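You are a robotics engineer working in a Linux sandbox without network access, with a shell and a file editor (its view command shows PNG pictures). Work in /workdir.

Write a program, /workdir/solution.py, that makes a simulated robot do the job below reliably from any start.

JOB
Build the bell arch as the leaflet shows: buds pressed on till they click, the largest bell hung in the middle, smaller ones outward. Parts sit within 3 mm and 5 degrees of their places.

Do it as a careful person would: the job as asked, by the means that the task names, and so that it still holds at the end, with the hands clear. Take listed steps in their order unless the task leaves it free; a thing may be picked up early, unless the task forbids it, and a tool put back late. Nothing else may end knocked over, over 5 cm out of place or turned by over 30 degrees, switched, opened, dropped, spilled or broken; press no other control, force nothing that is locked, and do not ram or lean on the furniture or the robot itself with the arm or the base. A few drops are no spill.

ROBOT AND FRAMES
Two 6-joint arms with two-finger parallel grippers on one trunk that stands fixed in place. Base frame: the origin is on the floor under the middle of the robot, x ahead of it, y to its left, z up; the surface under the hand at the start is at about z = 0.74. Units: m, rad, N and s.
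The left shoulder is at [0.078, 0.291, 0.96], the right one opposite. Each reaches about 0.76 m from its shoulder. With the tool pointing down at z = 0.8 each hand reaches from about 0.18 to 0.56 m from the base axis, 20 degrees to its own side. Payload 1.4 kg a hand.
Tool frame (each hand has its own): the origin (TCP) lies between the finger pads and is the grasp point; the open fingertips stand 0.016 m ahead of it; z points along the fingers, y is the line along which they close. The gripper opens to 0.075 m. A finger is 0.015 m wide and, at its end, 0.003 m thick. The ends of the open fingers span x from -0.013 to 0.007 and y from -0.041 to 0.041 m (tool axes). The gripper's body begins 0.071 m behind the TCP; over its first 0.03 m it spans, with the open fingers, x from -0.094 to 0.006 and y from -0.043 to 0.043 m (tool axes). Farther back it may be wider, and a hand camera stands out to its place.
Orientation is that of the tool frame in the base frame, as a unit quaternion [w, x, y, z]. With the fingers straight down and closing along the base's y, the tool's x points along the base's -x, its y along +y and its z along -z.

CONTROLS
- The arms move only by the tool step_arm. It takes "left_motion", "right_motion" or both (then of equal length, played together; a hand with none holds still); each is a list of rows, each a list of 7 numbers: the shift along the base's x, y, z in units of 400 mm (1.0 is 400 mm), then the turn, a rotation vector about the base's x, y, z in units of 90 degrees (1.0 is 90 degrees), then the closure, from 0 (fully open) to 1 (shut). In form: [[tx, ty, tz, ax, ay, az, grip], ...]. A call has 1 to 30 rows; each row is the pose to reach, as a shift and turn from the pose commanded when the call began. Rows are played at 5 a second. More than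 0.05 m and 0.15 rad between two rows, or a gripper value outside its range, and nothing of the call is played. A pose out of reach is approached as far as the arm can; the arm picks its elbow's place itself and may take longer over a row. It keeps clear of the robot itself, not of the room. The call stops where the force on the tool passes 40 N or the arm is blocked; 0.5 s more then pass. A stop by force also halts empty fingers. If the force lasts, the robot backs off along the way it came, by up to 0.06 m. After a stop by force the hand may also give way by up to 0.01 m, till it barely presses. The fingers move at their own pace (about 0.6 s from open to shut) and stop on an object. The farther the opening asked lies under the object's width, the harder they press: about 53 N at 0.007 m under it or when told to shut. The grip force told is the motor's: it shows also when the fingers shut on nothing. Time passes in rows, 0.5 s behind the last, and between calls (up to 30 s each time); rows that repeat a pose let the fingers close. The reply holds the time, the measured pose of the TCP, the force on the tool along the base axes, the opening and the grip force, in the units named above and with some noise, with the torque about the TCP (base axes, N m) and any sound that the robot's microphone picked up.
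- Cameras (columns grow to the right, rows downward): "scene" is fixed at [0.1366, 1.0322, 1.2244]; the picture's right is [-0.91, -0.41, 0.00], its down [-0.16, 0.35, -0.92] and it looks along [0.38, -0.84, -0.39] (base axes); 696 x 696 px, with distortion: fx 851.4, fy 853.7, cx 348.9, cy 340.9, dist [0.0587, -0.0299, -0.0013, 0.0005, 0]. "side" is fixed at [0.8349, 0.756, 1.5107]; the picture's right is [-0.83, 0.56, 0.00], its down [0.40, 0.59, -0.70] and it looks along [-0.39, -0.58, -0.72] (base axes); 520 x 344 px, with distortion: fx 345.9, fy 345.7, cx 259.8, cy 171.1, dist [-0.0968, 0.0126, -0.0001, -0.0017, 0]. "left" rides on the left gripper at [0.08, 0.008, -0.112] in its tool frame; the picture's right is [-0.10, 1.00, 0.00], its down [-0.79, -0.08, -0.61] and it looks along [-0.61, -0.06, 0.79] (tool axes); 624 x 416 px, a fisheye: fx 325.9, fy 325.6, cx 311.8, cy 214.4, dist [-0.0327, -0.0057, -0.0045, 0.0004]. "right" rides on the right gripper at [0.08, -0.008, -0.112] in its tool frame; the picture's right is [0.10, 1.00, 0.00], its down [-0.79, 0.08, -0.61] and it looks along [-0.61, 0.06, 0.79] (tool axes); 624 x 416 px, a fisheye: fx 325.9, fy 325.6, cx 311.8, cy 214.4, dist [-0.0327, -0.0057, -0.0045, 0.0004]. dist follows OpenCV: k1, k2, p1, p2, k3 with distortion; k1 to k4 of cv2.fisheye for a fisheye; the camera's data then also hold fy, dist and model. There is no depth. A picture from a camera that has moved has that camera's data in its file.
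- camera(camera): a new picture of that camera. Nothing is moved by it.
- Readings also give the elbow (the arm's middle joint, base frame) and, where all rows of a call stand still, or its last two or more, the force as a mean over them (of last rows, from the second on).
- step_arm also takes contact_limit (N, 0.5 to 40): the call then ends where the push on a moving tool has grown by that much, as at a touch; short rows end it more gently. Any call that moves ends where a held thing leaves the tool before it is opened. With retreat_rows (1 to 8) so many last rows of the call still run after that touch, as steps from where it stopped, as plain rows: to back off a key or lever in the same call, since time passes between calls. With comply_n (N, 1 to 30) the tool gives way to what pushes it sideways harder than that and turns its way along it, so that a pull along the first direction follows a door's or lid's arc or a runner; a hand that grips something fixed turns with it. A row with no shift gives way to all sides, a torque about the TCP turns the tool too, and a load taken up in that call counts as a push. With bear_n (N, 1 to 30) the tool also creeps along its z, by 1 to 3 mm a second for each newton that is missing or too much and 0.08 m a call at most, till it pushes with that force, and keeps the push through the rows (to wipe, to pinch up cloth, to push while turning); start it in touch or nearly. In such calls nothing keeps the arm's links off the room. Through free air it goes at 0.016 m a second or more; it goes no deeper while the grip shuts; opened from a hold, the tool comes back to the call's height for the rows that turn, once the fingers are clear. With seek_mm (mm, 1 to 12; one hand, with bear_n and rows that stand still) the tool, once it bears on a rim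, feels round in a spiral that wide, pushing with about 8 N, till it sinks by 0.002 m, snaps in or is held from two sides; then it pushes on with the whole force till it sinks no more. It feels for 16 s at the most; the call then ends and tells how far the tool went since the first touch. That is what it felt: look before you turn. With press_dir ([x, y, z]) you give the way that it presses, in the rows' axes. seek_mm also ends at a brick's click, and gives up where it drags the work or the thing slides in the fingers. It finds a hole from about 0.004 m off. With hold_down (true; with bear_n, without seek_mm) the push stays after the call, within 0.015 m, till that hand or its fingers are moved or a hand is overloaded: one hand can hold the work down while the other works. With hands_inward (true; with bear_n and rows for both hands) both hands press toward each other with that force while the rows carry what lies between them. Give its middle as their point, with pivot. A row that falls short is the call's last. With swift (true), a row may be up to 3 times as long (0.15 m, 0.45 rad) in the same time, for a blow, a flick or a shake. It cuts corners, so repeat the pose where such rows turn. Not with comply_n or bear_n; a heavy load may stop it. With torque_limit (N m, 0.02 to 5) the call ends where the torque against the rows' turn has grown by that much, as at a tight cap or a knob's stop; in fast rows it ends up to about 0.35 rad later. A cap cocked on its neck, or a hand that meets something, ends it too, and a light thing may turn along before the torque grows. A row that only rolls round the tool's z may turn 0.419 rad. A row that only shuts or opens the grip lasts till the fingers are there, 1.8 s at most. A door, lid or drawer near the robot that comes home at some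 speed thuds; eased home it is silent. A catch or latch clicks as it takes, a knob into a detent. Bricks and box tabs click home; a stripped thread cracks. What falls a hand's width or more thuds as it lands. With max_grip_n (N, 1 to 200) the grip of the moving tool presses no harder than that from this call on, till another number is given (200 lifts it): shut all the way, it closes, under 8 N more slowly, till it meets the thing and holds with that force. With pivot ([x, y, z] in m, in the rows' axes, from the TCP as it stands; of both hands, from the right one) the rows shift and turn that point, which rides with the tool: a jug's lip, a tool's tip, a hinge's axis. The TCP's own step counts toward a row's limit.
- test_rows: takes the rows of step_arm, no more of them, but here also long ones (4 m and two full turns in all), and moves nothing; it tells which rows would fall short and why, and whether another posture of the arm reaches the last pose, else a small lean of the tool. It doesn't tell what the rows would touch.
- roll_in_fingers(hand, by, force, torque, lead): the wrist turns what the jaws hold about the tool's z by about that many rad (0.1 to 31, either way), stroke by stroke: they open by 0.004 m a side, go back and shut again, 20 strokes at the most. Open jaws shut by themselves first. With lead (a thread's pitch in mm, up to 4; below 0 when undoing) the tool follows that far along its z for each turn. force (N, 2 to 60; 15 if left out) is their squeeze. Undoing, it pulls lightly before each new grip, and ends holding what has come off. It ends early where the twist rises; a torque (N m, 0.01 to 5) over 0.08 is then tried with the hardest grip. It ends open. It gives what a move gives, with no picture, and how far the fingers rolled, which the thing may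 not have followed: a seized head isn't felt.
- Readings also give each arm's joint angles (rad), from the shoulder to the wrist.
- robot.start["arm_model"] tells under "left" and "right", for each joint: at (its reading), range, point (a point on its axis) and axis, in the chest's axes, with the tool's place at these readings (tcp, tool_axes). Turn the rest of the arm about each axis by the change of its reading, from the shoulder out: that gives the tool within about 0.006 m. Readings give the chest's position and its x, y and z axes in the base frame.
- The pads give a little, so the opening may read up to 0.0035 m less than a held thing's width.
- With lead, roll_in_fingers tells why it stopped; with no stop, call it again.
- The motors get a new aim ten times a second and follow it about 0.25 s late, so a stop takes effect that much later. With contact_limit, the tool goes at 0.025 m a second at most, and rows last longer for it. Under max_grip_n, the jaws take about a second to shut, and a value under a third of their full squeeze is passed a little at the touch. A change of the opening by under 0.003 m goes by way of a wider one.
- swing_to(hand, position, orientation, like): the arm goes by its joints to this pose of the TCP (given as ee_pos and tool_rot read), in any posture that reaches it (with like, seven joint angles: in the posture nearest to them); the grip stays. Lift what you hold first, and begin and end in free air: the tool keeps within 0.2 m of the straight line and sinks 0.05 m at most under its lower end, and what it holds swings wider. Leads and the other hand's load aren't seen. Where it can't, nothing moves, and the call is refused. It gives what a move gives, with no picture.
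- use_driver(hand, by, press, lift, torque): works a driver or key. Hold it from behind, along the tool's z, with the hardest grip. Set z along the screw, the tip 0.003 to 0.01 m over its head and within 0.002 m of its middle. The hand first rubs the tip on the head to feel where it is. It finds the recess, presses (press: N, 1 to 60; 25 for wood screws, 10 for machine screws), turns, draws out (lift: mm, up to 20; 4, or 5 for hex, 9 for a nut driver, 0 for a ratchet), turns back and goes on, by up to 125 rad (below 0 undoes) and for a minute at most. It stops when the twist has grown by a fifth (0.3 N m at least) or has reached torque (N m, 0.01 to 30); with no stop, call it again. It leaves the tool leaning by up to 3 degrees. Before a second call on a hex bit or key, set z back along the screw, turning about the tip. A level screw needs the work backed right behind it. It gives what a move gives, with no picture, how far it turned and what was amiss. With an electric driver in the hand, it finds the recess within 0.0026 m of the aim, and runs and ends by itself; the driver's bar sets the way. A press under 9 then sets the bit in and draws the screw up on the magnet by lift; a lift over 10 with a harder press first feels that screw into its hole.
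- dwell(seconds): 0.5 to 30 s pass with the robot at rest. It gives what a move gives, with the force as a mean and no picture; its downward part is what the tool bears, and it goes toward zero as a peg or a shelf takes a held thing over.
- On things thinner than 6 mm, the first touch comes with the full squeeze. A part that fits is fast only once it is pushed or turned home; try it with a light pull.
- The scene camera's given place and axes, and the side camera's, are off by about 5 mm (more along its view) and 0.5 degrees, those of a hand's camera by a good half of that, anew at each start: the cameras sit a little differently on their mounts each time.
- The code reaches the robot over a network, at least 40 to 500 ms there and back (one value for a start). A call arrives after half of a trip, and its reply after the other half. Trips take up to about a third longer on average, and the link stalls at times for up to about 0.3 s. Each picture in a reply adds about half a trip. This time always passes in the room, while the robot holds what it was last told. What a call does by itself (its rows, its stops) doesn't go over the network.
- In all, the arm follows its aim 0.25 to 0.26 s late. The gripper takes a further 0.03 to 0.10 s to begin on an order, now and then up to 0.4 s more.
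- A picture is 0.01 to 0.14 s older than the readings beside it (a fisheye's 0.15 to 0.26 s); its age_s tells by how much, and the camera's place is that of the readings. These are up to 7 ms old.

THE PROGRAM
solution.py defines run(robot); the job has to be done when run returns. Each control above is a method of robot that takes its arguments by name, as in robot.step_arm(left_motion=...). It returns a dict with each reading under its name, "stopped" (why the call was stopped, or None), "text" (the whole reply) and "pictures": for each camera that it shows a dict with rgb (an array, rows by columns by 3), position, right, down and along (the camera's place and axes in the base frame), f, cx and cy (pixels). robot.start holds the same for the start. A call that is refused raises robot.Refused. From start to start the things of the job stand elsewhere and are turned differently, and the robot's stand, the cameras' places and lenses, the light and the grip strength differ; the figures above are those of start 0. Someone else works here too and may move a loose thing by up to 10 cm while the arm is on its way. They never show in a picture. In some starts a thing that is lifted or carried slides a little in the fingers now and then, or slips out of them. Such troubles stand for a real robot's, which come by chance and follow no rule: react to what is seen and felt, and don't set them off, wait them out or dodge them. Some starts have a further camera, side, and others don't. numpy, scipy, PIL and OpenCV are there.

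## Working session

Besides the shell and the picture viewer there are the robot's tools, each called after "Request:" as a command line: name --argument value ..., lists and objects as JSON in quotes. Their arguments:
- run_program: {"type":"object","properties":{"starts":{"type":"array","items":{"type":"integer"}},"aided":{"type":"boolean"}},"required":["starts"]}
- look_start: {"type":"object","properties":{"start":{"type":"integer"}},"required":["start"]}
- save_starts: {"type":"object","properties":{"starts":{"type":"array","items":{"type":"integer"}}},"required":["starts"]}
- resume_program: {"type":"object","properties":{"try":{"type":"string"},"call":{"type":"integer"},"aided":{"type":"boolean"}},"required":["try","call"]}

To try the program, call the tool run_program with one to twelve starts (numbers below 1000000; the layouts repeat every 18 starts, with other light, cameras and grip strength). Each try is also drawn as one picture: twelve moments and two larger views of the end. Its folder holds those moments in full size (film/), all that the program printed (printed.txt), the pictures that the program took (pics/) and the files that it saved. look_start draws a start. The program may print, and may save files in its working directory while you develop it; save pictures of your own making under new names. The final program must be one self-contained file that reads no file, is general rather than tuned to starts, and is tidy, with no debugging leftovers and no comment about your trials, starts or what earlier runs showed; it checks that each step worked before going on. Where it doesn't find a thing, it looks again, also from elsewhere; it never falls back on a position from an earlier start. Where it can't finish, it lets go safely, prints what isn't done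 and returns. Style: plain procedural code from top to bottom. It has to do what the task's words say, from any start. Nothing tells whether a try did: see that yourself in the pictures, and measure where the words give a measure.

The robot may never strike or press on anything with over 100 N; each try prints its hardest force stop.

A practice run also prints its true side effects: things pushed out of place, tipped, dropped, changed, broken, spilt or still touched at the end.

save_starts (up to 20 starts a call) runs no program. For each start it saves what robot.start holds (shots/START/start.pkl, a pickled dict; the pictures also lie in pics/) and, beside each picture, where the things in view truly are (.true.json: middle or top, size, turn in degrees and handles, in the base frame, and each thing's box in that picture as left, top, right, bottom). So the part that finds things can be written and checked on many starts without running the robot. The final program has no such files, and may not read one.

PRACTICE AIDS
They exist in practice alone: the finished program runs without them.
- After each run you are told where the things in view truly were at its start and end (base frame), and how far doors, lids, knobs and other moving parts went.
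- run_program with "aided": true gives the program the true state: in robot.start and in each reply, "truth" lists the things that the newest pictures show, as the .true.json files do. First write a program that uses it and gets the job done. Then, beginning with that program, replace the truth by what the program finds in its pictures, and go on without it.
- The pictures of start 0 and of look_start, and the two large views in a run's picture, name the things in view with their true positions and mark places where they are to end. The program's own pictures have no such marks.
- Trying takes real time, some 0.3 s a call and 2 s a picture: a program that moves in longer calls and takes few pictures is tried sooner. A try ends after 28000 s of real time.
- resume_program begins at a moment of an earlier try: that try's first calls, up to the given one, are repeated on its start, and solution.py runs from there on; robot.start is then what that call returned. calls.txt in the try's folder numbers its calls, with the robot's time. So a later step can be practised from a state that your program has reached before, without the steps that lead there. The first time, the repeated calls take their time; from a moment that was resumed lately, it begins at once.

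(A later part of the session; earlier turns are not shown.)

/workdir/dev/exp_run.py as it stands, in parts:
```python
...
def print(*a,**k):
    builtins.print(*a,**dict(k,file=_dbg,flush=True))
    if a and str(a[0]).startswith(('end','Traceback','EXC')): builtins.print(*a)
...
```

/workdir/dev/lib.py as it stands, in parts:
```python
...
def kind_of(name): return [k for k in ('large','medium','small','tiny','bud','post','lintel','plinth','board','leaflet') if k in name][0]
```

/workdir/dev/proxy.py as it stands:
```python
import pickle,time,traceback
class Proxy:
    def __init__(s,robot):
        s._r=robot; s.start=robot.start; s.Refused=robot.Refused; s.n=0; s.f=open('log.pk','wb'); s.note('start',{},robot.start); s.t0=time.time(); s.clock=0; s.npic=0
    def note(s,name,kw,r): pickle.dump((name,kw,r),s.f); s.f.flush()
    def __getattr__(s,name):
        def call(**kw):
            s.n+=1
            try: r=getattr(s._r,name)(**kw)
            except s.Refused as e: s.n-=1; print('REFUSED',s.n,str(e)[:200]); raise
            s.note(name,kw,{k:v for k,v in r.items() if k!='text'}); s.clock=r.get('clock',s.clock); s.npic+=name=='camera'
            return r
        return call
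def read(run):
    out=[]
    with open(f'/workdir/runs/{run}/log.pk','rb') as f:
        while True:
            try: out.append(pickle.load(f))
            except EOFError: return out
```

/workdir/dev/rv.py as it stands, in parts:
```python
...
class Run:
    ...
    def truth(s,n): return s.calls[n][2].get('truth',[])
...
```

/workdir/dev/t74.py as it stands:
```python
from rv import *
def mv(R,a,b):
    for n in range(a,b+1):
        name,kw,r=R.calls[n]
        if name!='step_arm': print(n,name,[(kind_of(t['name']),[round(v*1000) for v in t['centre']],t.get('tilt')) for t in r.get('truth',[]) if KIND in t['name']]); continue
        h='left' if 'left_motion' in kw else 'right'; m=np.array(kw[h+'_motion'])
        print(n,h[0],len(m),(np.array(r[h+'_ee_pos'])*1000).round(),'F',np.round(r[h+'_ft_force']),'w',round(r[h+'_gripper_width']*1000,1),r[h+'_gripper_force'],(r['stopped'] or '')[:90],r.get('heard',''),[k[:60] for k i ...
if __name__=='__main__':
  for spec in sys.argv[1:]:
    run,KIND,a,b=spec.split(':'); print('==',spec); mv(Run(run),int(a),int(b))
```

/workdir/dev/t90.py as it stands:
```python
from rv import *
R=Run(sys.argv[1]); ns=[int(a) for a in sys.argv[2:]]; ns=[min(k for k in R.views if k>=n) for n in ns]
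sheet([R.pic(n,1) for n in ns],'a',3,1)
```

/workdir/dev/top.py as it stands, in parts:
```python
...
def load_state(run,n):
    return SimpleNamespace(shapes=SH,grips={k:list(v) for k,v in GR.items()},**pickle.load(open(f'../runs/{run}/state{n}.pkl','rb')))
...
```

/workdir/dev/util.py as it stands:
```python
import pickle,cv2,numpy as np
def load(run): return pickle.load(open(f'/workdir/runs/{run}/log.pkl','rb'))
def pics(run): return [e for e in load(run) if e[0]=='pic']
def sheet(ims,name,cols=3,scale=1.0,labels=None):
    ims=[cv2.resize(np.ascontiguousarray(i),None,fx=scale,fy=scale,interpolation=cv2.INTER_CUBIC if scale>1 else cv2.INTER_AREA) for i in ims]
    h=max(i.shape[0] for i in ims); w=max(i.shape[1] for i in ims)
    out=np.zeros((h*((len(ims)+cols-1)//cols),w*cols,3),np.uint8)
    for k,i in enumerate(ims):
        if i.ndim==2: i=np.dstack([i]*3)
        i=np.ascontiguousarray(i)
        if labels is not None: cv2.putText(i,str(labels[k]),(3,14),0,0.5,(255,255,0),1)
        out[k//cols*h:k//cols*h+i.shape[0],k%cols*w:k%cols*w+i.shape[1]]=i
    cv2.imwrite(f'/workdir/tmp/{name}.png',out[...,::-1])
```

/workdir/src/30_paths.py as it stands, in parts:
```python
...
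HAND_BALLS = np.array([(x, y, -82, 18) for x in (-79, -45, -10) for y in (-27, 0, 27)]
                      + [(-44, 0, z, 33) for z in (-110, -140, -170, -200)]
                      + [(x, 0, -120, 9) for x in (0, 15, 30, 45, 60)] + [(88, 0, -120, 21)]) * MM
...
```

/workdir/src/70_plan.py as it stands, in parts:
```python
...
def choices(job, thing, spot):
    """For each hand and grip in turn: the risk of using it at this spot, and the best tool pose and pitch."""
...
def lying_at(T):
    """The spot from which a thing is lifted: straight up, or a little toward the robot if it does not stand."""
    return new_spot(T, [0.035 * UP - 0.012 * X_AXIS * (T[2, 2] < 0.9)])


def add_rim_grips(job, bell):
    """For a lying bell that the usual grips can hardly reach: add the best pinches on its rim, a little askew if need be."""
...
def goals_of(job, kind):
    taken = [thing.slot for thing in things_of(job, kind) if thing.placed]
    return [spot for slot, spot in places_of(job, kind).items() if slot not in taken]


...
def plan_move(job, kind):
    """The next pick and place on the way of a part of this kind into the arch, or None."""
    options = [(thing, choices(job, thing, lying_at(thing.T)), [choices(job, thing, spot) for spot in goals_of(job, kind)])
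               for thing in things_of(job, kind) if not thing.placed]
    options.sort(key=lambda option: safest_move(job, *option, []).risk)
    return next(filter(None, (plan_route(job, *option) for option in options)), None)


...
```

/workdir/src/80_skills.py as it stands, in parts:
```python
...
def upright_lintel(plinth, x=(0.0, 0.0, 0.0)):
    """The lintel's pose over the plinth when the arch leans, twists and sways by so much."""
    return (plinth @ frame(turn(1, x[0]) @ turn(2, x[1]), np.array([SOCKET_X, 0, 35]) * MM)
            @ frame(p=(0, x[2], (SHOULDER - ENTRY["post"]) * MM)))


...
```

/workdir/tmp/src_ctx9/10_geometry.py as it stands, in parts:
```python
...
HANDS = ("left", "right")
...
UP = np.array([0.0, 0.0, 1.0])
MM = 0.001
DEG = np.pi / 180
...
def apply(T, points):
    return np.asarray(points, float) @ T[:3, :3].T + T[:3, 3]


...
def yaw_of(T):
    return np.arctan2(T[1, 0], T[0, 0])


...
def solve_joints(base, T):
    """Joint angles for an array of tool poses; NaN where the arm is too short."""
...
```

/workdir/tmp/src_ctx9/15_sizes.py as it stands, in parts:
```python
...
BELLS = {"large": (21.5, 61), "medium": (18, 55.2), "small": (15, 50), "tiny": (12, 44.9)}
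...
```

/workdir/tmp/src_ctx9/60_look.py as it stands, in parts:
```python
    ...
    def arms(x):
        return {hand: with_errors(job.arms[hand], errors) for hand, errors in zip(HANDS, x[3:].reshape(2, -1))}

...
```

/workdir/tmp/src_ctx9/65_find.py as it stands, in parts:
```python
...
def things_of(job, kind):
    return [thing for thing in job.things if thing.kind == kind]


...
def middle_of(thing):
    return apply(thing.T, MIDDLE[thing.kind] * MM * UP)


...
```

```bash
cd /workdir && cat src/65_find.py src/60_look.py
```

```text
# ---------------------------------------------------------------- finding the things

KIT = {"plinth": 1, "lintel": 1, "post": 2, "bud": 2, "large": 1, "medium": 2, "small": 2, "tiny": 2}
MIDDLE = {"plinth": 20, "lintel": 15, "post": 80, "bud": 15, "large": 18, "medium": 15, "small": 13, "tiny": 11, "leaflet": 0}


def new_thing(kind, T):
    return SimpleNamespace(kind=kind, T=T, placed=False, match=0.0, moves=0)


def things_of(job, kind):
    return [thing for thing in job.things if thing.kind == kind]


def others(job, *some):
    return [thing for thing in job.things if not any(thing is one for one in some)]


def middle_of(thing):
    return apply(thing.T, MIDDLE[thing.kind] * MM * UP)


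def on_board(job, points, margin=0.0):
    return np.all(np.abs(apply(inverse(job.board), points)[..., :2]) < np.array(FELT_HALF) * MM + 0.005 + margin, -1)


def ground_height(job, points):
    height = np.where(on_board(job, points), FELT_TOP, TABLE_TOP)
    for plinth in things_of(job, "plinth"):
        over = np.all(np.abs(apply(inverse(plinth.T), points)[..., :2]) < np.array(PLINTH_TOP) * MM / 2, -1)
        height = np.where(over, plinth.T[2, 3] + 0.035, height)
    return height


def screens(job, view, thing):
    """The fingers, the robot's stand and the other things, in the camera's frame."""
    back = inverse(view["T"])
    return view["fingers"] + [(job.shapes["stand"], back)] + [(job.shapes[other.kind], back @ other.T) for other in others(job, thing)]


def best_views(views, point, count):
    """Near views from differing directions that have this point in their clear part."""
    showing, chosen = [view for view in views if pick(view["clear"], pixels_of(view, point))], []

    def cost(view):
        ray = view["T"][:3, 3] - point
        likeness = max([unit(ray) @ unit(other["T"][:3, 3] - point) for other in chosen] + [0.8])
        return np.linalg.norm(ray) + likeness

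    while showing and len(chosen) < count:
        chosen.append(showing.pop(int(np.argmin([cost(view) for view in showing]))))
    return chosen


def match_shape(job, thing, T, views, spread, reaches=(8, 4, 2), guesses=0, spacing=3.0, pivot=None):
    """Fit a thing's pose to some views, starting from T and turning about pivot or its middle. Each view's aim may be a little off."""
    pivot = MIDDLE[thing.kind] * MM * UP if pivot is None else pivot
    backs = [inverse(view["T"]) for view in views]
    wobble = [0.003] * 2 * len(views) if len(views) > 1 else []

    def place(x):
        moved, aims = nudged(T, x, pivot), np.r_[x[6:], 0, 0].reshape(-1, 2)
        return [frame(turn(0, a) @ turn(1, b)) @ back @ moved for back, (a, b) in zip(backs, aims)]

    targets = [(view, job.shapes[thing.kind], screens(job, view, thing)) for view in views]
    found = fit(targets, place, np.r_[spread, wobble], reaches=reaches, guesses=guesses, spacing=spacing)
    return dict(found, T=nudged(T, found["x"], pivot), kind=thing.kind)


def best_match(tries):
    return max(tries, key=lambda found: found["match"], default=None)


def find_leaflet(job, views):
    points = ground_points(TABLE_TOP + 0.01)
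    paper, _ = votes(views, points, lambda view: (1 - view["stuff"][..., WOOD]) * (view["rgb"][..., 2] > 0.6 * np.percentile(view["rgb"][..., 2], 97)))
    paper *= ~on_board(job, points, 0.01) & (points[..., 0] > job.board[0, 3]) & on_board(job, points, 0.25)
    front = (paper > 0.3) * (np.cumsum(paper > 0.3, 0) * GROUND_CELL < 0.05)
    leaflet, tries = new_thing("leaflet", None), []
    for _, x, y, yaw in best_rectangles(front, np.array([0.025, LEAFLET[0] * MM / 2]), np.arange(-30, 31, 5) * DEG, 0.05)[:4]:
        T = flat_frame(x, y, TABLE_TOP, yaw) @ frame(p=(-0.025, 0, 0))
        facing = [view for view in views if view["T"][0, 3] < T[0, 3]]
        tries.append(match_shape(job, leaflet, T, facing, [0.03, 0.04, 1e-4, 1e-4, 1e-4, 0.1], (40, 20, 8, 4), 300, 8.0))
    leaflet.T = max(tries, key=lambda found: found["match"] * found["count"])["T"]
    job.things.append(leaflet)


def find_long_thing(job, views, kind):
    """The plinth or the lintel, from a bar of rosewood in the ground map."""
    half, height, stances = {"plinth": ((0.056, 0.2), 0.778, [frame()]),
                             "lintel": ((0.016, 0.19), 0.778, [frame(p=(0, 0, 0.006)), frame(turn(1, np.pi / 2), (-0.011, 0, 0.011))])}[kind]
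    points = ground_points(height)
    wood, _ = votes(views, points, lambda view: view["rosewood"])
    for other in job.things:
        if other.kind in ("plinth", "leaflet"):
            local, shape = apply(inverse(other.T), points)[..., :2], job.shapes[other.kind]
            wood[np.all((local > shape["low"][:2]) & (local < shape["high"][:2]), -1)] = 0
    thing, tries = new_thing(kind, None), []
    for _, x, y, yaw in best_rectangles(wood, np.array(half), np.arange(0, 180, 3) * DEG, 0.015)[:2]:
        near = sorted(views, key=lambda view: np.linalg.norm(view["T"][:2, 3] - (x - 0.1, y)))[:7]
        for T in (flat_frame(x, y, FELT_TOP, yaw + flip) @ stance for flip in (0, np.pi) for stance in stances):
            spread = [0.008, 0.01, 0.004] + list(0.04 * np.abs(T[:3, 0]) + 0.04 * np.abs(T[:3, 1]) + 0.03 * UP)
            tries.append(match_shape(job, thing, T, near, spread, (14, 8, 4, 2), 200, 5.0))
    for shift in 0.007 * circle(1, 4)[0]:
        T = best_match(tries)["T"] @ frame(p=shift)
        tries.append(match_shape(job, thing, T, near, [0.003] * 3 + [0.01] * 3, (4, 3, 2), 0, 5.0))
    if best_match(tries)["match"] > 0.4:
        add_thing(job, best_match(tries))


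def without_known_wood(job, view):
    """The view with the wooden things that are known already taken out of its clear part."""
    wood = np.zeros(view["clear"].shape, np.uint8)
    for thing in things_of(job, "plinth") + things_of(job, "lintel") + things_of(job, "post"):
        skin = job.shapes[thing.kind]["skin"]
        for piece in (skin[np.abs(skin[:, 1] - y) < 0.06] for y in np.unique(np.round(skin[:, 1], 1))):
            cv2.fillConvexPoly(wood, cv2.convexHull(pixels_of(view, apply(thing.T, piece)).astype(np.int32)), 1)
    return dict(view, clear=view["clear"] & ((wood == 0) | (view["stuff"][..., BRASS] > 0.5)))


def find_standing_posts(job, views):
    """Posts on their pegs, from slim columns of rosewood."""
    points = np.array([ground_points(height) for height in (0.795, 0.82, 0.845)])
    wood = votes([without_known_wood(job, view) for view in views], points, lambda view: view["rosewood"])[0]
    column = np.sort([cv2.GaussianBlur(layer, (0, 0), 1.5) - 0.8 * cv2.blur(layer, (15, 15)) for layer in wood], 0)[:2].mean(0)
    column *= on_board(job, points[0], 0.3)
    for _ in range(8):
        spot = points[0][np.unravel_index(np.argmax(column), column.shape)]
        column[np.linalg.norm(points[0] - spot, axis=-1) < 0.025] = 0
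        T = flat_frame(*spot[:2], ground_height(job, spot), 0.0)
        near = best_views(views, apply(T, 0.08 * UP), 4)
        if near and "post" in missing(job):
            found = match_shape(job, new_thing("post", None), T, near, resting_spread(T, 0.008), (12, 6, 3, 2), 100)
            if found["match"] > 0.45 and found["count"] > 60:
                add_thing(job, found)


def stances_of(kind):
    """Ways in which a small thing may stand, lie or lean, with a cost for the rarer ones."""
    lying = 105 if kind in BELLS else 90
    step = 5 if kind == "post" else 15
    tilts = [(0, 0.0)] + [(tilt, 0.25) for tilt in (35, 50, 65, 78, 130)] + [(lying, 0.0)]
    turns = [(turn(2, yaw) @ turn(1, tilt * DEG), cost) for tilt, cost in tilts for yaw in np.arange(0, 360 if tilt else 1, step) * DEG]
    return np.array([R for R, _ in turns]), np.array([cost for _, cost in turns])


def rough_poses(job, views, kind, eye, ray):
    """The poses with their brass on this ray whose volume the views fill best with the right colour."""
    shape, (R, cost) = job.shapes[kind], stances_of(kind)
    brass = (np.mean(POST_BAND) if kind == "post" else MIDDLE[kind] + 2) * MM * UP
    above = ((brass - shape["skin"]) @ R[:, 2].T).max(0)
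    poses, costs = [], []
    for ground in (TABLE_TOP, FELT_TOP, FELT_TOP + 0.035):
        spot = eye + ray * ((ground + above - eye[2]) / ray[2])[:, None]
        spot += (0.011 if kind == "post" else 0.0) * unit(ray * [1, 1, 0]) * np.abs(R[:, 2, 2:])
        beside = spot[:, None] + 0.012 * circle(1, 4)[0]
        keep = np.any(np.abs(ground_height(job, beside) - ground) < 0.01, 1)
        poses.append(frame(R, spot - R @ brass)[keep])
        costs.append(cost[keep])
    poses, costs = np.concatenate(poses), np.concatenate(costs)
    if not len(poses):
        return []
    points = shape["core"] @ poses[:, :3, :3].transpose(0, 2, 1) + poses[:, None, :3, 3]
    if kind == "post":
        flanks = points + 0.022 * unit(np.cross(poses[:, None, :3, 2], ray)) * np.sign(shape["core"][:, :1])
        score = (votes(views, points, lambda view: view["rosewood"])[0] - votes(views, flanks, lambda view: view["rosewood"])[0]).mean(1)
    else:
        filled, weight = votes(views, points, lambda view: view["stuff"][..., BRASS])
        score = ((2 * filled - 1) * np.minimum(weight / 0.2, 1)).mean(1)
    score, standing = score - 0.3 * costs, poses[:, 2, 2] > 0.99
    best = [np.flatnonzero(group)[np.argmax(score[group])] for group in (standing, ~standing & (costs == 0), costs > 0) if group.any()]
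    return [(score[k] * shape["area"], kind, poses[k]) for k in best if score[k] > 0.05]


def resting_spread(T, shift, yaw=0.2):
    """How far a resting thing's pose may be off: one that stands can hardly tilt."""
    tilt = 0.008 if T[2, 2] > 0.99 else 0.12
    return [shift, shift, 0.002, tilt, tilt, yaw]


def settled_match(job, thing, T, views, shift, reaches, guesses):
    """Fit a thing that rests on something. Poses in which it could not rest by itself count for less."""
    found = match_shape(job, thing, T, views, resting_spread(T, shift), reaches, guesses)
    T = found["T"]
    if 0.95 < T[2, 2] < 0.995:
        upright = nudged(T, np.r_[0, 0, 0, np.cross(T[:3, 2], UP)], MIDDLE[thing.kind] * MM * UP)
        return best_match([dict(found, match=found["match"] - 0.05), match_shape(job, thing, upright, views, resting_spread(upright, shift), reaches)])
    return dict(found, match=found["match"] - 0.04 * (not (T[2, 2] > 0.99 or -0.35 < T[2, 2] < 0.1)))


def polish(job, thing, found, views):
    """Try a bell's ring in all directions, or a post slid along itself, and keep the best."""
    if thing.kind in BELLS:
        return best_match([settled_match(job, thing, found["T"] @ frame(turn(2, yaw)), views, 0.002, (4, 2, 2), 0) for yaw in np.arange(0, 180, 30) * DEG])
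    slid = [found["T"] @ frame(p=by * UP) for by in (-0.006, 0, 0.006) if thing.kind == "post" and found["T"][2, 2] < 0.95]
    return best_match([found] + [settled_match(job, thing, T, views, 0.005, (16, 8, 4, 2), 200) for T in slid])


def identify(job, views, view, pixel, kinds):
    """The small thing that best explains a patch of brass at this pixel, or None."""
    eye, ray = view["T"][:3, 3], view["T"][:3, :3] @ pixel_ray(view["lens"], pixel)
    spot = eye + ray * (FELT_TOP + 0.01 - eye[2]) / ray[2]
    near = [view] + [other for other in best_views(views, spot, 4) if other is not view][:3]
    rough = sorted((guess for kind in kinds for guess in rough_poses(job, near, kind, eye, ray)), key=lambda guess: -guess[0])
    rough = [guess for guess in rough if guess[1] != "post"][:7] + [guess for guess in rough if guess[1] == "post"]
    tries = [settled_match(job, new_thing(kind, None), T, near, 0.005, (10, 5, 3, 2), 100) for _, kind, T in rough]
    tries = sorted((found for found in tries if found["count"] > (80 if found["kind"] == "post" else 25)), key=lambda found: -found["match"])
    return best_match([polish(job, new_thing(found["kind"], None), found, near) if found["match"] > 0.25 else found for found in tries[:2]])


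def brass_patches(job, view):
    """Middles and sizes (square mm) of the patches of brass that may lie on the table."""
    count, _, stats, middles = cv2.connectedComponentsWithStats(((view["stuff"][..., BRASS] > 0.5) & view["clear"]).astype(np.uint8))
    for pixel, area in zip(middles[1:], stats[1:, cv2.CC_STAT_AREA]):
        ray = view["T"][:3, :3] @ pixel_ray(view["lens"], pixel)
        distance = (FELT_TOP + 0.01 - view["T"][2, 3]) / min(ray[2], -1e-3)
        size = area * (distance / view["lens"]["f"] / MM) ** 2
        spot = view["T"][:3, 3] + distance * ray
        if area > 12 and 50 < size < 4000 and distance < 0.75 and on_board(job, spot, 0.3):
            yield distance, pixel, spot


def explained(job, view, spot):
    """Whether a known thing lies on the way from the camera to this spot."""
    point = apply(inverse(view["T"]), spot)[None]
    return any(hidden(point * (1.0 if thing.kind == "leaflet" else 1.12), job.shapes[thing.kind], inverse(view["T"]) @ thing.T, 1)[0]
               for thing in job.things if thing.kind != "plinth")


def missing(job):
    return [kind for kind, count in KIT.items() if len(things_of(job, kind)) < count]


def add_thing(job, found):
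    """Take a fit for a thing, unless it lies where another is, in the plinth or in the print of the leaflet."""
    thing = new_thing(found["kind"], found["T"])
    thing.match = found["match"]
    apart = all(np.linalg.norm(middle_of(other) - middle_of(thing)) > 0.02 for other in job.things)
    buried = any(gaps(apply(thing.T, job.shapes[thing.kind]["core"])[None], 0.0, solids_of(plinth))[0] < -0.007 for plinth in things_of(job, "plinth"))
    x, y, z = apply(inverse(things_of(job, "leaflet")[0].T), middle_of(thing)) / MM
    printed = abs(y) < LEAFLET[0] / 2 and x > z * LEAFLET[1] / LEAFLET[2] - 6
    if apart and not buried and not printed and thing.kind in missing(job):
        job.things.append(thing)


def find_things(job, views):
    """Add to the known things those of the missing ones that these views show."""
    for kind in ("plinth", "lintel"):
        if kind in missing(job):
            find_long_thing(job, views, kind)
    if "post" in missing(job):
        find_standing_posts(job, views)
    views = [without_known_wood(job, view) for view in views]
    patches = sorted(((*patch, view) for view in views for patch in brass_patches(job, view)), key=lambda patch: patch[0])
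    doubtful = []
    for _, pixel, spot, view in patches:
        if set(missing(job)) - {"plinth", "lintel"} and not explained(job, view, spot):
            found = identify(job, views, view, pixel, list(KIT)[2:])
            if found and found["match"] > 0.5:
                add_thing(job, found)
            elif found and found["match"] > (0.3 if found["kind"] == "post" else 0.38):
                doubtful.append(found)
    for found in sorted(doubtful, key=lambda found: -found["match"]):
        add_thing(job, found)


# ---------------------------------------------------------------- looking, and finding the arms' errors

def other_arm(job, arm):
    return job.arms[HANDS[1 - HANDS.index(arm.hand)]]


def finger_places(mount, opening):
    return [inverse(mount) @ frame(p=(0, side * opening / 2, 0)) for side in (1, -1)]


def hand_view(job, arm, picture):
    """A hand's picture with the camera's true pose, the fingers that screen it, and the other arm masked out."""
    view = make_view(picture, arm.cast)
    view.update(hand=arm.hand, read=arm.read, side=arm.side, opening=arm.opening, T=pose(arm) @ arm.mount)
    view["fingers"] = list(zip((job.shapes["finger_a"], job.shapes["finger_b"]), finger_places(arm.mount, arm.opening)))
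    other = other_arm(job, arm)
    centres, radii = arm_balls(other, posture(other)[None], other.opening)
    mask = view["usable"].astype(np.uint8)
    for centre, radius in zip(apply(inverse(view["T"]), centres[0]), radii):
        if centre[2] > 0:
            size = 1.15 * picture["f"] * (radius + 0.008) / np.linalg.norm(centre)
            cv2.circle(mask, tuple(project(view["lens"], centre).astype(int).tolist()), int(size), 0, -1)
    view["usable"] = mask > 0
    for shape, T in view["fingers"]:
        cv2.fillConvexPoly(mask, cv2.convexHull(project(view["lens"], apply(T, shape["edges"][:, :3])).astype(np.int32)), 0)
    view["clear"] = cv2.erode(mask, np.ones((7, 7), np.uint8)) > 0
    return view


def take_view(job, arm):
    return hand_view(job, arm, job.robot.camera(camera=arm.hand)["pictures"][arm.hand])


def calibrate_mount(job, arm, views):
    """Where the camera sits on the hand, from the outline of the fingers."""
    targets = [(view, shape, []) for view in views for shape, _ in view["fingers"]]
    found = fit(targets, lambda x: [T for view in views for T in finger_places(nudged(arm.mount, x), view["opening"])],
                [0.003] * 3 + [0.005] * 3, reaches=(18, 8, 4, 2, 2), guesses=400)
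    arm.mount = nudged(arm.mount, found["x"])
    for view in views:
        view["fingers"] = [(shape, T) for (shape, _), T in zip(view["fingers"], finger_places(arm.mount, view["opening"]))]


GROUND_LOW, GROUND_CELL, GROUND_CELLS = np.array([0.1, -0.6]), 0.004, (190, 390)


def ground_points(height):
    x, y = GROUND_LOW[:, None, None] + GROUND_CELL * np.indices(GROUND_CELLS)
    return np.stack([x, y, np.broadcast_to(height, x.shape)], -1)


def votes(views, points, value):
    """The mean of value(view) at these points over the views that show them, nearer views counting more, and its weight."""
    total, weight = np.zeros(points.shape[:-1]), np.zeros(points.shape[:-1])
    for view in views:
        pixels = pixels_of(view, points)
        share = pick(view["clear"], pixels) * np.minimum(0.4 / np.linalg.norm(points - view["T"][:3, 3], axis=-1), 1.0) ** 3
        total, weight = total + share * pick(value(view), pixels), weight + share
    return total / (weight + 0.05), weight


def best_rectangles(image, half, yaws, border=0.02):
    """For each yaw, the score and place of the rectangle that stands out most from its border in a ground map."""
    reach = int((np.hypot(*half) + border) / GROUND_CELL) + 2
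    cells = np.moveaxis(np.indices((2 * reach + 1,) * 2) - reach, 0, -1) * GROUND_CELL
    results = []
    for yaw in yaws:
        out = (np.abs(cells @ turn(2, yaw)[:2, :2]) - half).max(-1)
        inside, ring = out < 0, (out >= 0) & (out < border)
        score = cv2.filter2D(image.astype(np.float32), -1, (inside / inside.sum() - ring / ring.sum()).astype(np.float32),
                             borderType=cv2.BORDER_CONSTANT)
        spot = np.array(np.unravel_index(np.argmax(score), score.shape))
        results.append((score.max(), *(GROUND_LOW + GROUND_CELL * spot), yaw))
    return sorted(results, reverse=True)


def calibrate_arms(job, views):
    """The board's place and both arms' errors, from the outline of the felt in all views."""
    felt, _ = votes(views, ground_points(FELT_TOP), lambda view: view["stuff"][..., FELT])
    _, x0, y0, yaw0 = best_rectangles(felt, np.array(FELT_HALF) * MM, np.arange(-30, 31, 3) * DEG, 0.04)[0]

    def arms(x):
        return {hand: with_errors(job.arms[hand], errors) for hand, errors in zip(HANDS, x[3:].reshape(2, -1))}

    def cameras(arms):
        return np.array([tool_pose(arm.base, link_angles(arm, view["read"], view["side"])) @ arm.mount
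                         for view in views for arm in [arms[view["hand"]]]])

    def board(x):
        return flat_frame(x0 + x[0], y0 + x[1], FELT_TOP, yaw0 + x[2])

    targets = [(view, job.shapes["board"], view["fingers"]) for view in views]
    found = fit(targets, lambda x: inverse(cameras(arms(x))) @ board(x), 0.3 * np.r_[0.03, 0.03, 0.1, ERROR_SPREAD, ERROR_SPREAD],
                reaches=(60, 40, 20, 10, 5, 3), spacing=8.0)
    job.arms, job.board = arms(found["x"]), board(found["x"])
    for view, T in zip(views, cameras(job.arms)):
        view["T"] = T
    return found["match"]
```

```bash
cd /workdir/dev && cat lib.py | head -60; cat > t96.py <<'EOF'
from rv import *
import glob
np.set_printoptions(precision=1,suppress=True,sign=' ')
for run in sys.argv[1:]:
    R=Run(run); print(run)
    for n,v in R.views.items():
        if 'hang' not in v['by'] or 'line_up' not in v['by']: continue
        nxt=[k for k in R.views if k>n]
        if nxt and 'line_up' in R.views[nxt[0]]['by']: continue
        job,arm,view=R.job(n,True); L=things_of(job,'lintel')[0]; P=things_of(job,'plinth')[0]
        tr=R.truth(n); tl=[t for t in tr if kind_of(t['name'])=='lintel']; tb=[t for t in tr if kind_of(t['name'])==arm.held.kind] if arm.held else []
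        if not tl or not tb: print(n,'no truth'); continue
        H=BELLS[arm.held.kind][1]*MM; bc=apply(arm.held.T,H/2*UP); tb=min(tb,key=lambda t:np.linalg.norm(t['centre']-bc)); 
        lc=apply(L.T,(-0.019,0,0.0315))
        A=P.T[:3,:3]
        el=A.T@(lc-tl[0]['centre'])*1000; eb=A.T@(bc-tb['centre'])*1000
        print(n,arm.held.kind,'lintel err',el,'bell err',eb,'diff',eb-el,'lean',(A.T@(L.T-upright_lintel(P.T))[:3,3]*1000),'tilt',tl[0].get('tilt'),tb.get('tilt'),round(L.match,2),round(arm.held.match,2))
EOF
python t96.py 015_start50 015_start38 015_start49 012_start32 012_start20
```

```text
import glob,os,sys,time,pickle
os.environ.setdefault('OMP_NUM_THREADS','1')
sys.path.insert(0,'/workdir/dev')
for _f in sorted(glob.glob(''+os.environ.get("SRC","/workdir/src")+'/*.py')): exec(compile(open(_f).read(),_f,'exec'))
from util import sheet
from proxy import read
np.set_printoptions(precision=2,suppress=True,linewidth=170)
COL=[(0,255,0),(0,255,255),(255,255,0),(255,0,255),(255,128,0),(120,120,255),(255,0,0)]
def draw(view,items,K=2,crop=None,flip=True):
    im=cv2.resize((255*(view['rgb'].clip(0,255)/255.)**0.75).astype(np.uint8),None,fx=K,fy=K,interpolation=cv2.INTER_CUBIC); allp=[]
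    for shape,T,screens in items:
        P,N,st,px=visible_outline(view,shape,T,screens); allp.append(px)
        for u,s in zip(px,st): cv2.circle(im,tuple(int(v) for v in (u+0.5)*K),0 if K<3 else 1,COL[s],-1)
    if crop:
        p=allp[0]; c=((p.min(0)+p.max(0))/2*K).astype(int) if len(p) else np.array([300,200])*K
        im=np.pad(im,((crop,crop),(crop,crop),(0,0)))[c[1]+crop//2:c[1]+crop//2+crop,c[0]+crop//2:c[0]+crop//2+crop]
    return im[::-1,::-1] if flip and view['lens']['model']=='fisheye' else im
def kind_of(name): return [k for k in ('large','medium','small','tiny','bud','post','lintel','plinth','board','leaflet') if k in name][0]
015_start50
418 large lintel err [-0.2  1.6  0.9] bell err [-1.2  1.7 -0.2] diff [-0.9  0.1 -1.1] lean [ 1.7  1.2  2.6] tilt 0 1 0.55 0.61
465 medium lintel err [ 0.1  0.8  0.3] bell err [-0.3  0.4 -0.2] diff [-0.3 -0.4 -0.5] lean [ 1.8  0.3  1.9] tilt 0 3 0.52 0.76
523 medium lintel err [-0.1  0.1  0.5] bell err [-2.6  0.2 -0.9] diff [-2.4  0.2 -1.5] lean [ 1.1 -0.4  2.4] tilt 1 13 0.53 0.55
554 small lintel err [ 0.8  1.2  0. ] bell err [-2.   1.  -0.7] diff [-2.8 -0.2 -0.7] lean [ 2.2  0.9  2. ] tilt 1 1 0.6 0.82
583 small lintel err [-0.4 -0.3  1.2] bell err [-2.7  0.6 -0.6] diff [-2.3  0.9 -1.8] lean [ 0.5  0.3  2.9] tilt 1 1 0.48 0.6
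604 no truth
015_start38
357 large lintel err [ 1.2 -0.6  0.8] bell err [-1.3  0.1 -0.2] diff [-2.5  0.7 -1. ] lean [-2.2 -1.8 -0.7] tilt 0 14 0.54 0.79
400 medium lintel err [ 1.  -0.7  1. ] bell err [-1.4 -1.4 -0.2] diff [-2.5 -0.6 -1.2] lean [-2.4 -2.1 -0.7] tilt 0 1 0.55 0.7
449 medium lintel err [ 0.1 -0.9  1.6] bell err [-1.3  0.1 -0.2] diff [-1.4  1.  -1.8] lean [-3.4 -2.2 -0. ] tilt 0 1 0.53 0.64
480 small lintel err [ 1.1  0.4  0.9] bell err [-1.5  1.1 -1.2] diff [-2.6  0.8 -2.1] lean [-1.9 -0.9 -0.5] tilt 1 1 0.58 0.79
508 small lintel err [-0.4 -0.5  1.3] bell err [-0.5  0.   1.1] diff [-0.1  0.5 -0.2] lean [-3.3 -1.8  0. ] tilt 1 1 0.5 0.7
674 tiny lintel err [ 1.5 -0.5  0.3] bell err [-0.1 -1.7 -0.9] diff [-1.6 -1.2 -1.2] lean [-1.2 -1.7 -0.8] tilt 1 1 0.51 0.77
733 tiny lintel err [-2.4 -1.3  2.3] bell err [-1.4 -0.7  2.4] diff [ 0.9  0.5  0.1] lean [-11.9  -2.8   2. ] tilt 6 3 0.49 0.68
015_start49
367 large lintel err [-2.7  0.4  6.8] bell err [-2.1  1.1  7.1] diff [ 0.6  0.7  0.3] lean [-1.6  0.3  4.1] tilt 0 22 0.57 0.29
394 medium lintel err [-1.5  0.3  0.5] bell err [ 0.2  0.4 -1.1] diff [ 1.8  0.1 -1.6] lean [-0.2  0.7 -2. ] tilt 0 1 0.59 0.62
421 medium lintel err [ 3.2 -3.5  1.6] bell err [ 3.  -2.7  0.3] diff [-0.2  0.8 -1.3] lean [ 3.3 -3.1 -1. ] tilt 0 1 0.61 0.61
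451 small lintel err [-0.2  2.7 -0. ] bell err [ 1.9  2.  -0.8] diff [ 2.1 -0.6 -0.8] lean [ 0.3  3.1 -2.5] tilt 1 0 0.57 0.61
477 small lintel err [ 1.2 -2.9  0.4] bell err [ 1.9 -1.9 -0.5] diff [ 0.7  1.  -1. ] lean [ 1.6 -2.7 -2.1] tilt 1 1 0.62 0.62
502 tiny lintel err [-0.7 -2.9 -0.3] bell err [ 1.5 -2.1 -1.4] diff [ 2.2  0.8 -1.1] lean [-0.2 -2.7 -2.7] tilt 1 3 0.63 0.65
543 tiny lintel err [-1.6 -0.7  0.3] bell err [ 0.4 -0.3  0.9] diff [ 2.   0.4  0.6] lean [-4.1 -0.4 -1.4] tilt 2 1 0.59 0.62
012_start32
439 large lintel err [-0.1  0.3  1.1] bell err [-2.3  0.2 -0. ] diff [-2.2 -0.1 -1.1] lean [ 1.5  0.3  1.9] tilt 0 4 0.51 0.58
486 medium lintel err [ 0.8  0.7  0.3] bell err [-0.5  1.5 -0.8] diff [-1.3  0.8 -1.2] lean [ 2.4  0.7  1.2] tilt 0 0 0.48 0.64
544 medium lintel err [-1.  -1.2  1.4] bell err [-2.2 -0.6  0.6] diff [-1.2  0.6 -0.9] lean [ 1.  -1.1  2.5] tilt 1 13 0.5 0.52
575 small lintel err [ 0.6  1.7  0.9] bell err [-0.5  2.1 -0.1] diff [-1.1  0.4 -1. ] lean [ 2.8  1.7  2.1] tilt 1 1 0.52 0.74
610 small lintel err [-1.4 -0.1  1.3] bell err [-3.9  0.7 -0.1] diff [-2.5  0.8 -1.5] lean [ 0.4 -0.1  2.3] tilt 1 1 0.48 0.49
646 tiny lintel err [-0.6  0.7  1. ] bell err [-1.1  1.2  0.7] diff [-0.4  0.5 -0.3] lean [ 1.5  0.9  2.2] tilt 1 2 0.49 0.61
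854 tiny lintel err [-1.4  0.6  2.1] bell err [-4.9  2.  -0.6] diff [-3.5  1.4 -2.7] lean [-1.9  0.1  3.6] tilt 1 2 0.47 0.52
012_start20
346 large lintel err [ 1.1 -0.   1. ] bell err [-0.7 -0.2 -0.1] diff [-1.8 -0.2 -1.1] lean [ 0.6  0.5  0. ] tilt 0 1 0.49 0.56
376 medium lintel err [ 1.2  0.4  1.3] bell err [-1.5  0.7 -1.2] diff [-2.7  0.3 -2.5] lean [ 0.5  1.   0.2] tilt 0 1 0.49 0.61
466 medium lintel err [-0.3 -0.7  0.9] bell err [-2.7 -0.6 -0.6] diff [-2.4  0.1 -1.5] lean [-0.4 -0.1  0.2] tilt 1 2 0.44 0.52
531 small lintel err [-0.3 -2.1  1.1] bell err [-2.1 -2.4 -1.3] diff [-1.9 -0.2 -2.4] lean [-1.2 -0.7 -1.3] tilt 1 2 0.48 0.64
602 small lintel err [-0.5 -1.2  1.6] bell err [ 0.8  0.2  2.3] diff [ 1.3  1.4  0.7] lean [-1.4 -0.1 -0.8] tilt 1 1 0.48 0.71
631 tiny lintel err [ 1.  -0.5  0.5] bell err [-2.4 -0.4 -1.8] diff [-3.4  0.1 -2.3] lean [-0.6  1.  -1.7] tilt 1 0 0.43 0.66
688 tiny lintel err [-2.4  5.2  2.4] bell err [-5.5  6.2  1.5] diff [-3.1  1.  -0.9] lean [-7.5  6.4  0.5] tilt 2 11 0.42 0.47
753 tiny lintel err [-0.9 -0.4  2.7] bell err [-5.5  1.  -1.3] diff [-4.6  1.4 -4. ] lean [-7.1 -0.8 -0.1] tilt 4 33 0.4 0.51
```

```bash
cd /workdir/dev && cat top.py | head -30; cat > t97.py <<'EOF'
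from top import *
job=load_state(sys.argv[1],int(sys.argv[2])); kind=sys.argv[3]
for th in things_of(job,kind):
    if th.placed: continue
    print('thing',middle_of(th)*1000,th.T[2,2],th.moves)
    take=choices(job,th,lying_at(th.T)); G=job.grips[kind]
    for sp in goals_of(job,kind):
        go=choices(job,th,sp); print(' goal',sp.slot,sp.T[:3,3]*1000)
        tot=take.risks+go.risks
        for k in np.argsort(tot)[:6]:
            h,i=divmod(k,len(G)); arm=job.arms[HANDS[h]]
            if np.isfinite(tot[k]): print('   ',HANDS[h],G[i].name,G[i].tilt,take.risks[k].round(2),go.risks[k].round(2),solve_joints(arm.base,go.tools[k])/DEG)
        for k in np.argsort(go.risks)[:4]:
            h,i=divmod(k,len(G)); print('     bestgoal',HANDS[h],G[i].name,G[i].tilt,take.risks[k].round(2),go.risks[k].round(2))
m=plan_move(job,kind); print(m.hand,m.grip.name,m.grip.tilt,m.spot.goal,m.risk)
EOF
python t97.py 015_start38 206 bud; python t97.py 015_start48 233 bud
```

```text
from rv import *
GR=usable_grips(SH)
def load_world(n):
    job=SimpleNamespace(shapes=SH,grips={k:list(v) for k,v in GR.items()},refused=[],reserved=[],early=False,tows=0,pops=0,lean=9); job.arms,job.board,job.things=pickle.load(open(f'../tmp/world{n}.pkl','rb'))
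    for t in job.things: vars(t).update({k:v for k,v in vars(new_thing(t.kind,t.T)).items() if k not in vars(t)})
    return job
def load_state(run,n):
    return SimpleNamespace(shapes=SH,grips={k:list(v) for k,v in GR.items()},**pickle.load(open(f'../runs/{run}/state{n}.pkl','rb')))
def top(job,label='',extra=(),K=520):
    im=np.full((int(.75*K),int(1.35*K),3),(190,150,110),np.uint8)
    def px(p): p=np.atleast_2d(p); return np.c_[(.85-p[:,1])*K,(.87-p[:,0])*K].astype(np.int32)
    def poly(T,x,y,c,fill=True):
        P=px(apply(T,[(a*x,b*y,0) for a,b in((1,1),(1,-1),(-1,-1),(-1,1))])); cv2.fillPoly(im,[P],c) if fill else cv2.polylines(im,[P],True,c)
    poly(job.board,.16,.43,(90,110,170)); poly(frame(),.162,.48,(60,60,60))
    for s in(1,-1):
        poly(job.board@frame(p=(.1,s*.26,0)),.02,.02,(160,110,60)); poly(job.board@frame(p=(-.0655,s*.1,0)),.015,.005,(160,110,60))
        for r in(.535,.655): cv2.circle(im,tuple(px(np.array([.06,s*.3,0]))[0].tolist()),int(r*K),(220,220,220))
    for t in job.things:
        c={'plinth':(90,30,20),'lintel':(130,40,30),'post':(20,20,20),'leaflet':(255,255,255),'bud':(255,120,0)}.get(t.kind,(255,230,0))
        if t.kind=='plinth':
            poly(t.T,.05,.195,c); [cv2.circle(im,tuple(px(apply(t.T,(.018,s*.165,0)))[0].tolist()),4,(0,0,0),-1) for s in(1,-1)]; continue
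        for p in px(apply(t.T,SH[t.kind]['spots'][::2])): cv2.circle(im,tuple(p.tolist()),0,c)
    for T,x,y in extra: poly(T,x,y,(0,255,0),False)
    cv2.putText(im,str(label),(4,16),0,.6,(0,0,0),2); return im
if __name__=='__main__': sheet([top(load_world(int(a)),a) for a in sys.argv[1:]],'a',2,1)
thing [296.44  60.06 771.13] -0.025164734083131454 1
 goal -1 [410.43 359.64 941.29]
    left side -44 0.23 0.49 [ 36.22  18.24 108.07  59.7  -43.07  83.16]
    left side -51 0.22 0.62 [ 38.13  21.08 109.12  59.34 -49.73  79.28]
    left side -58 0.2 0.9 [ 39.61  24.57 109.65  59.86 -56.26  74.78]
    left side -65 0.2 1.12 [ 41.11  18.21 124.09  38.66 -64.17  90.27]
    left side -72 0.19 1.41 [ 41.76  21.9  125.29  35.56 -71.15  88.36]
    left side -79 0.19 2.44 [ 41.88  25.92 126.13  32.28 -78.14  86.8 ]
     bestgoal left base 30 inf 0.13
     bestgoal left base 40 inf 0.16
     bestgoal left base 20 inf 0.17
     bestgoal left base 50 inf 0.22
left side -44 True 0.7548229649209053
thing [ 528.74 -164.86  771.5 ] 0.9999799600953426 0
 goal -1 [559.05  32.66 939.37]
    right base 50 0.1 0.18 [26.59 51.21 50.77 33.45 26.33 23.75]
    left base 40 0.17 0.14 [-23.55  45.2   53.46  51.08 -26.72 -37.64]
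    left side 44 0.18 0.49 [-21.37  47.61  50.69  54.51 -35.38 -48.31]
    right side 51 0.3 0.5 [26.36 49.84 54.45 30.19 26.89 23.47]
    right side 44 0.18 1.09 [32.38 51.01 49.12 35.78 -0.29 -0.99]
     bestgoal left base 40 0.17 0.14
     bestgoal right base 50 0.1 0.18
     bestgoal left base 50 inf 0.2
     bestgoal right side 65 inf 0.36
right base 50 True 0.3071837717576652
```

```bash
cd /workdir/dev && cat > t98.py <<'EOF'
from top import *
job=load_state(sys.argv[1],int(sys.argv[2])); kind='medium'
th=max(things_of(job,kind),key=lambda t:t.T[0,3]); print(middle_of(th)*1000,th.T[:3,2],'leaflet',things_of(job,'leaflet')[0].T[:3,3],yaw_of(things_of(job,'leaflet')[0].T)/DEG)
for h in HANDS: print(h,job.arms[h].offsets/DEG,job.arms[h].base[:3,3])
add_rim_grips(job,th); take=choices(job,th,lying_at(th.T)); G=job.grips[kind]
for k in np.argsort(take.risks)[:10]:
    h,i=divmod(k,len(G)); arm=job.arms[HANDS[h]]; T=take.tools[k]
    if np.isfinite(take.risks[k]): print('   ',HANDS[h],G[i].name,G[i].tilt,take.risks[k].round(2),solve_joints(arm.base,T)/DEG,'z',T[:3,2],'y',T[:3,1],'lowest ball',((apply(T,HAND_BALLS[:,:3])[:,2]-HAND_BALLS[:,3]).min()*1000).round())
EOF
python t98.py 015_start48 28; python t98.py 010_start12 28; python t74.py 015_start48:medium:28:45 | cut -c1-200; python t90.py 015_start48 31 34 42 50 53 62
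```

```text
[682.66 -20.34 752.79] [ 0.94  0.2  -0.29] leaflet [0.75 0.29 0.74] 20.02388107419838
left [ 0.25  0.15  0.31  2.29 -1.75 -1.09] [0.08 0.3  0.96]
right [ 0.08  0.65 -0.37 -6.64 -0.2   0.77] [ 0.03 -0.3   0.97]
    left rim 0 0.36 [-29.08  75.99  46.51  11.44  10.82  45.58] z [ 0.72 -0.18 -0.67] y [-0.17  0.89 -0.43] lowest ball 771.0
    left rim 0 0.47 [-29.86  76.4   45.47  12.84  14.28  48.96] z [ 0.73 -0.13 -0.67] y [-0.24  0.87 -0.43] lowest ball 771.0
    left rim 0 0.68 [-30.64  77.17  43.67  14.87  17.68  52.44] z [ 0.74 -0.08 -0.67] y [-0.3   0.85 -0.43] lowest ball 771.0
    left rim 0 0.71 [-30.42  79.53  37.52  20.59  16.93  52.86] z [ 0.72 -0.08 -0.69] y [-0.31  0.86 -0.41] lowest ball 776.0
    right rim 0 4.65 [25.75 89.43 19.98 23.57 -2.49 25.17] z [ 0.69  0.28 -0.67] y [-0.62  0.7  -0.35] lowest ball 767.0
[684.56 -18.1  750.12] [ 0.96  0.13 -0.25] leaflet [0.75 0.29 0.74] 19.991575701537858
left [ 0.47  0.23  0.08  2.39 -1.63 -1.14] [0.07 0.3  0.96]
right [ 0.09  0.69 -0.21 -6.84 -0.15  0.87] [ 0.03 -0.3   0.97]
    left rim 0 1.36 [-29.94  81.81  32.9   22.01  13.84  35.5 ] z [ 0.71 -0.12 -0.69] y [-0.08  0.96 -0.26] lowest ball 765.0
    left rim 0 1.45 [-30.62  83.55  29.12  25.03  17.06  39.02] z [ 0.72 -0.08 -0.69] y [-0.15  0.95 -0.26] lowest ball 765.0
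    left rim 0 4.11 [-31.28  86.97  21.85  30.07  20.21  42.65] z [ 0.72 -0.03 -0.69] y [-0.22  0.94 -0.26] lowest ball 765.0
    left rim 0 15.94 [-29.11  85.81  23.7   28.43  10.07  32.32] z [ 0.67 -0.17 -0.72] y [-0.02  0.97 -0.25] lowest ball 771.0
== 015_start48:medium:28:45
28 camera [('medium', [692, -17, 750], 106), ('medium', [373, 602, 786], 0)]
29 l 7 [ 213.  501. 1028.] F [1. 2. 4.] w 74.9 0.1   
30 r 21 [628. -54. 807.] F [-7. -3.  1.] w 54.0 0.1   
31 camera [('medium', [692, -17, 750], 106), ('medium', [373, 602, 786], 0)]
32 r 6 [653. -36. 778.] F [-9. -5.  2.] w 54.0 0.0   
33 r 3 [652. -36. 777.] F [-1. -1.  2.] w 54.0 0.0   
34 r 3 [650. -35. 773.] F [-0.  0.  2.] w 54.0 0.0   
35 camera [('medium', [692, -17, 750], 106), ('medium', [373, 602, 786], 0)]
36 r 4 [668. -27. 772.] F [-4. -3.  2.] w 54.0 0.0   
37 r 3 [660. -33. 761.] F [-7. -4.  2.] w 54.0 0.0   
38 r 4 [671. -31. 747.] F [ 1.  2. -0.] w 54.0 0.0   
39 r 3 [677. -27. 760.] F [-1.  1.  0.] w 54.0 0.1   
40 r 3 [660. -36. 728.] F [ 0.  1. -3.] w 54.0 0.0   
41 r 4 [677. -28. 771.] F [-2. -1. -0.] w 54.0 0.0   
42 r 3 [674. -29. 748.] F [ 7.  4. -1.] w 54.0 0.2   
43 r 2 [674. -28. 747.] F [ 2.  1. -2.] w 0.0 0.9   
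44 r 2 [688. -43. 758.] F [ 4. -1. -1.] w 54.4 0.0   
45 r 5 [675. -36. 844.] F [-7. -4.  2.] w 54.4 0.1   
```

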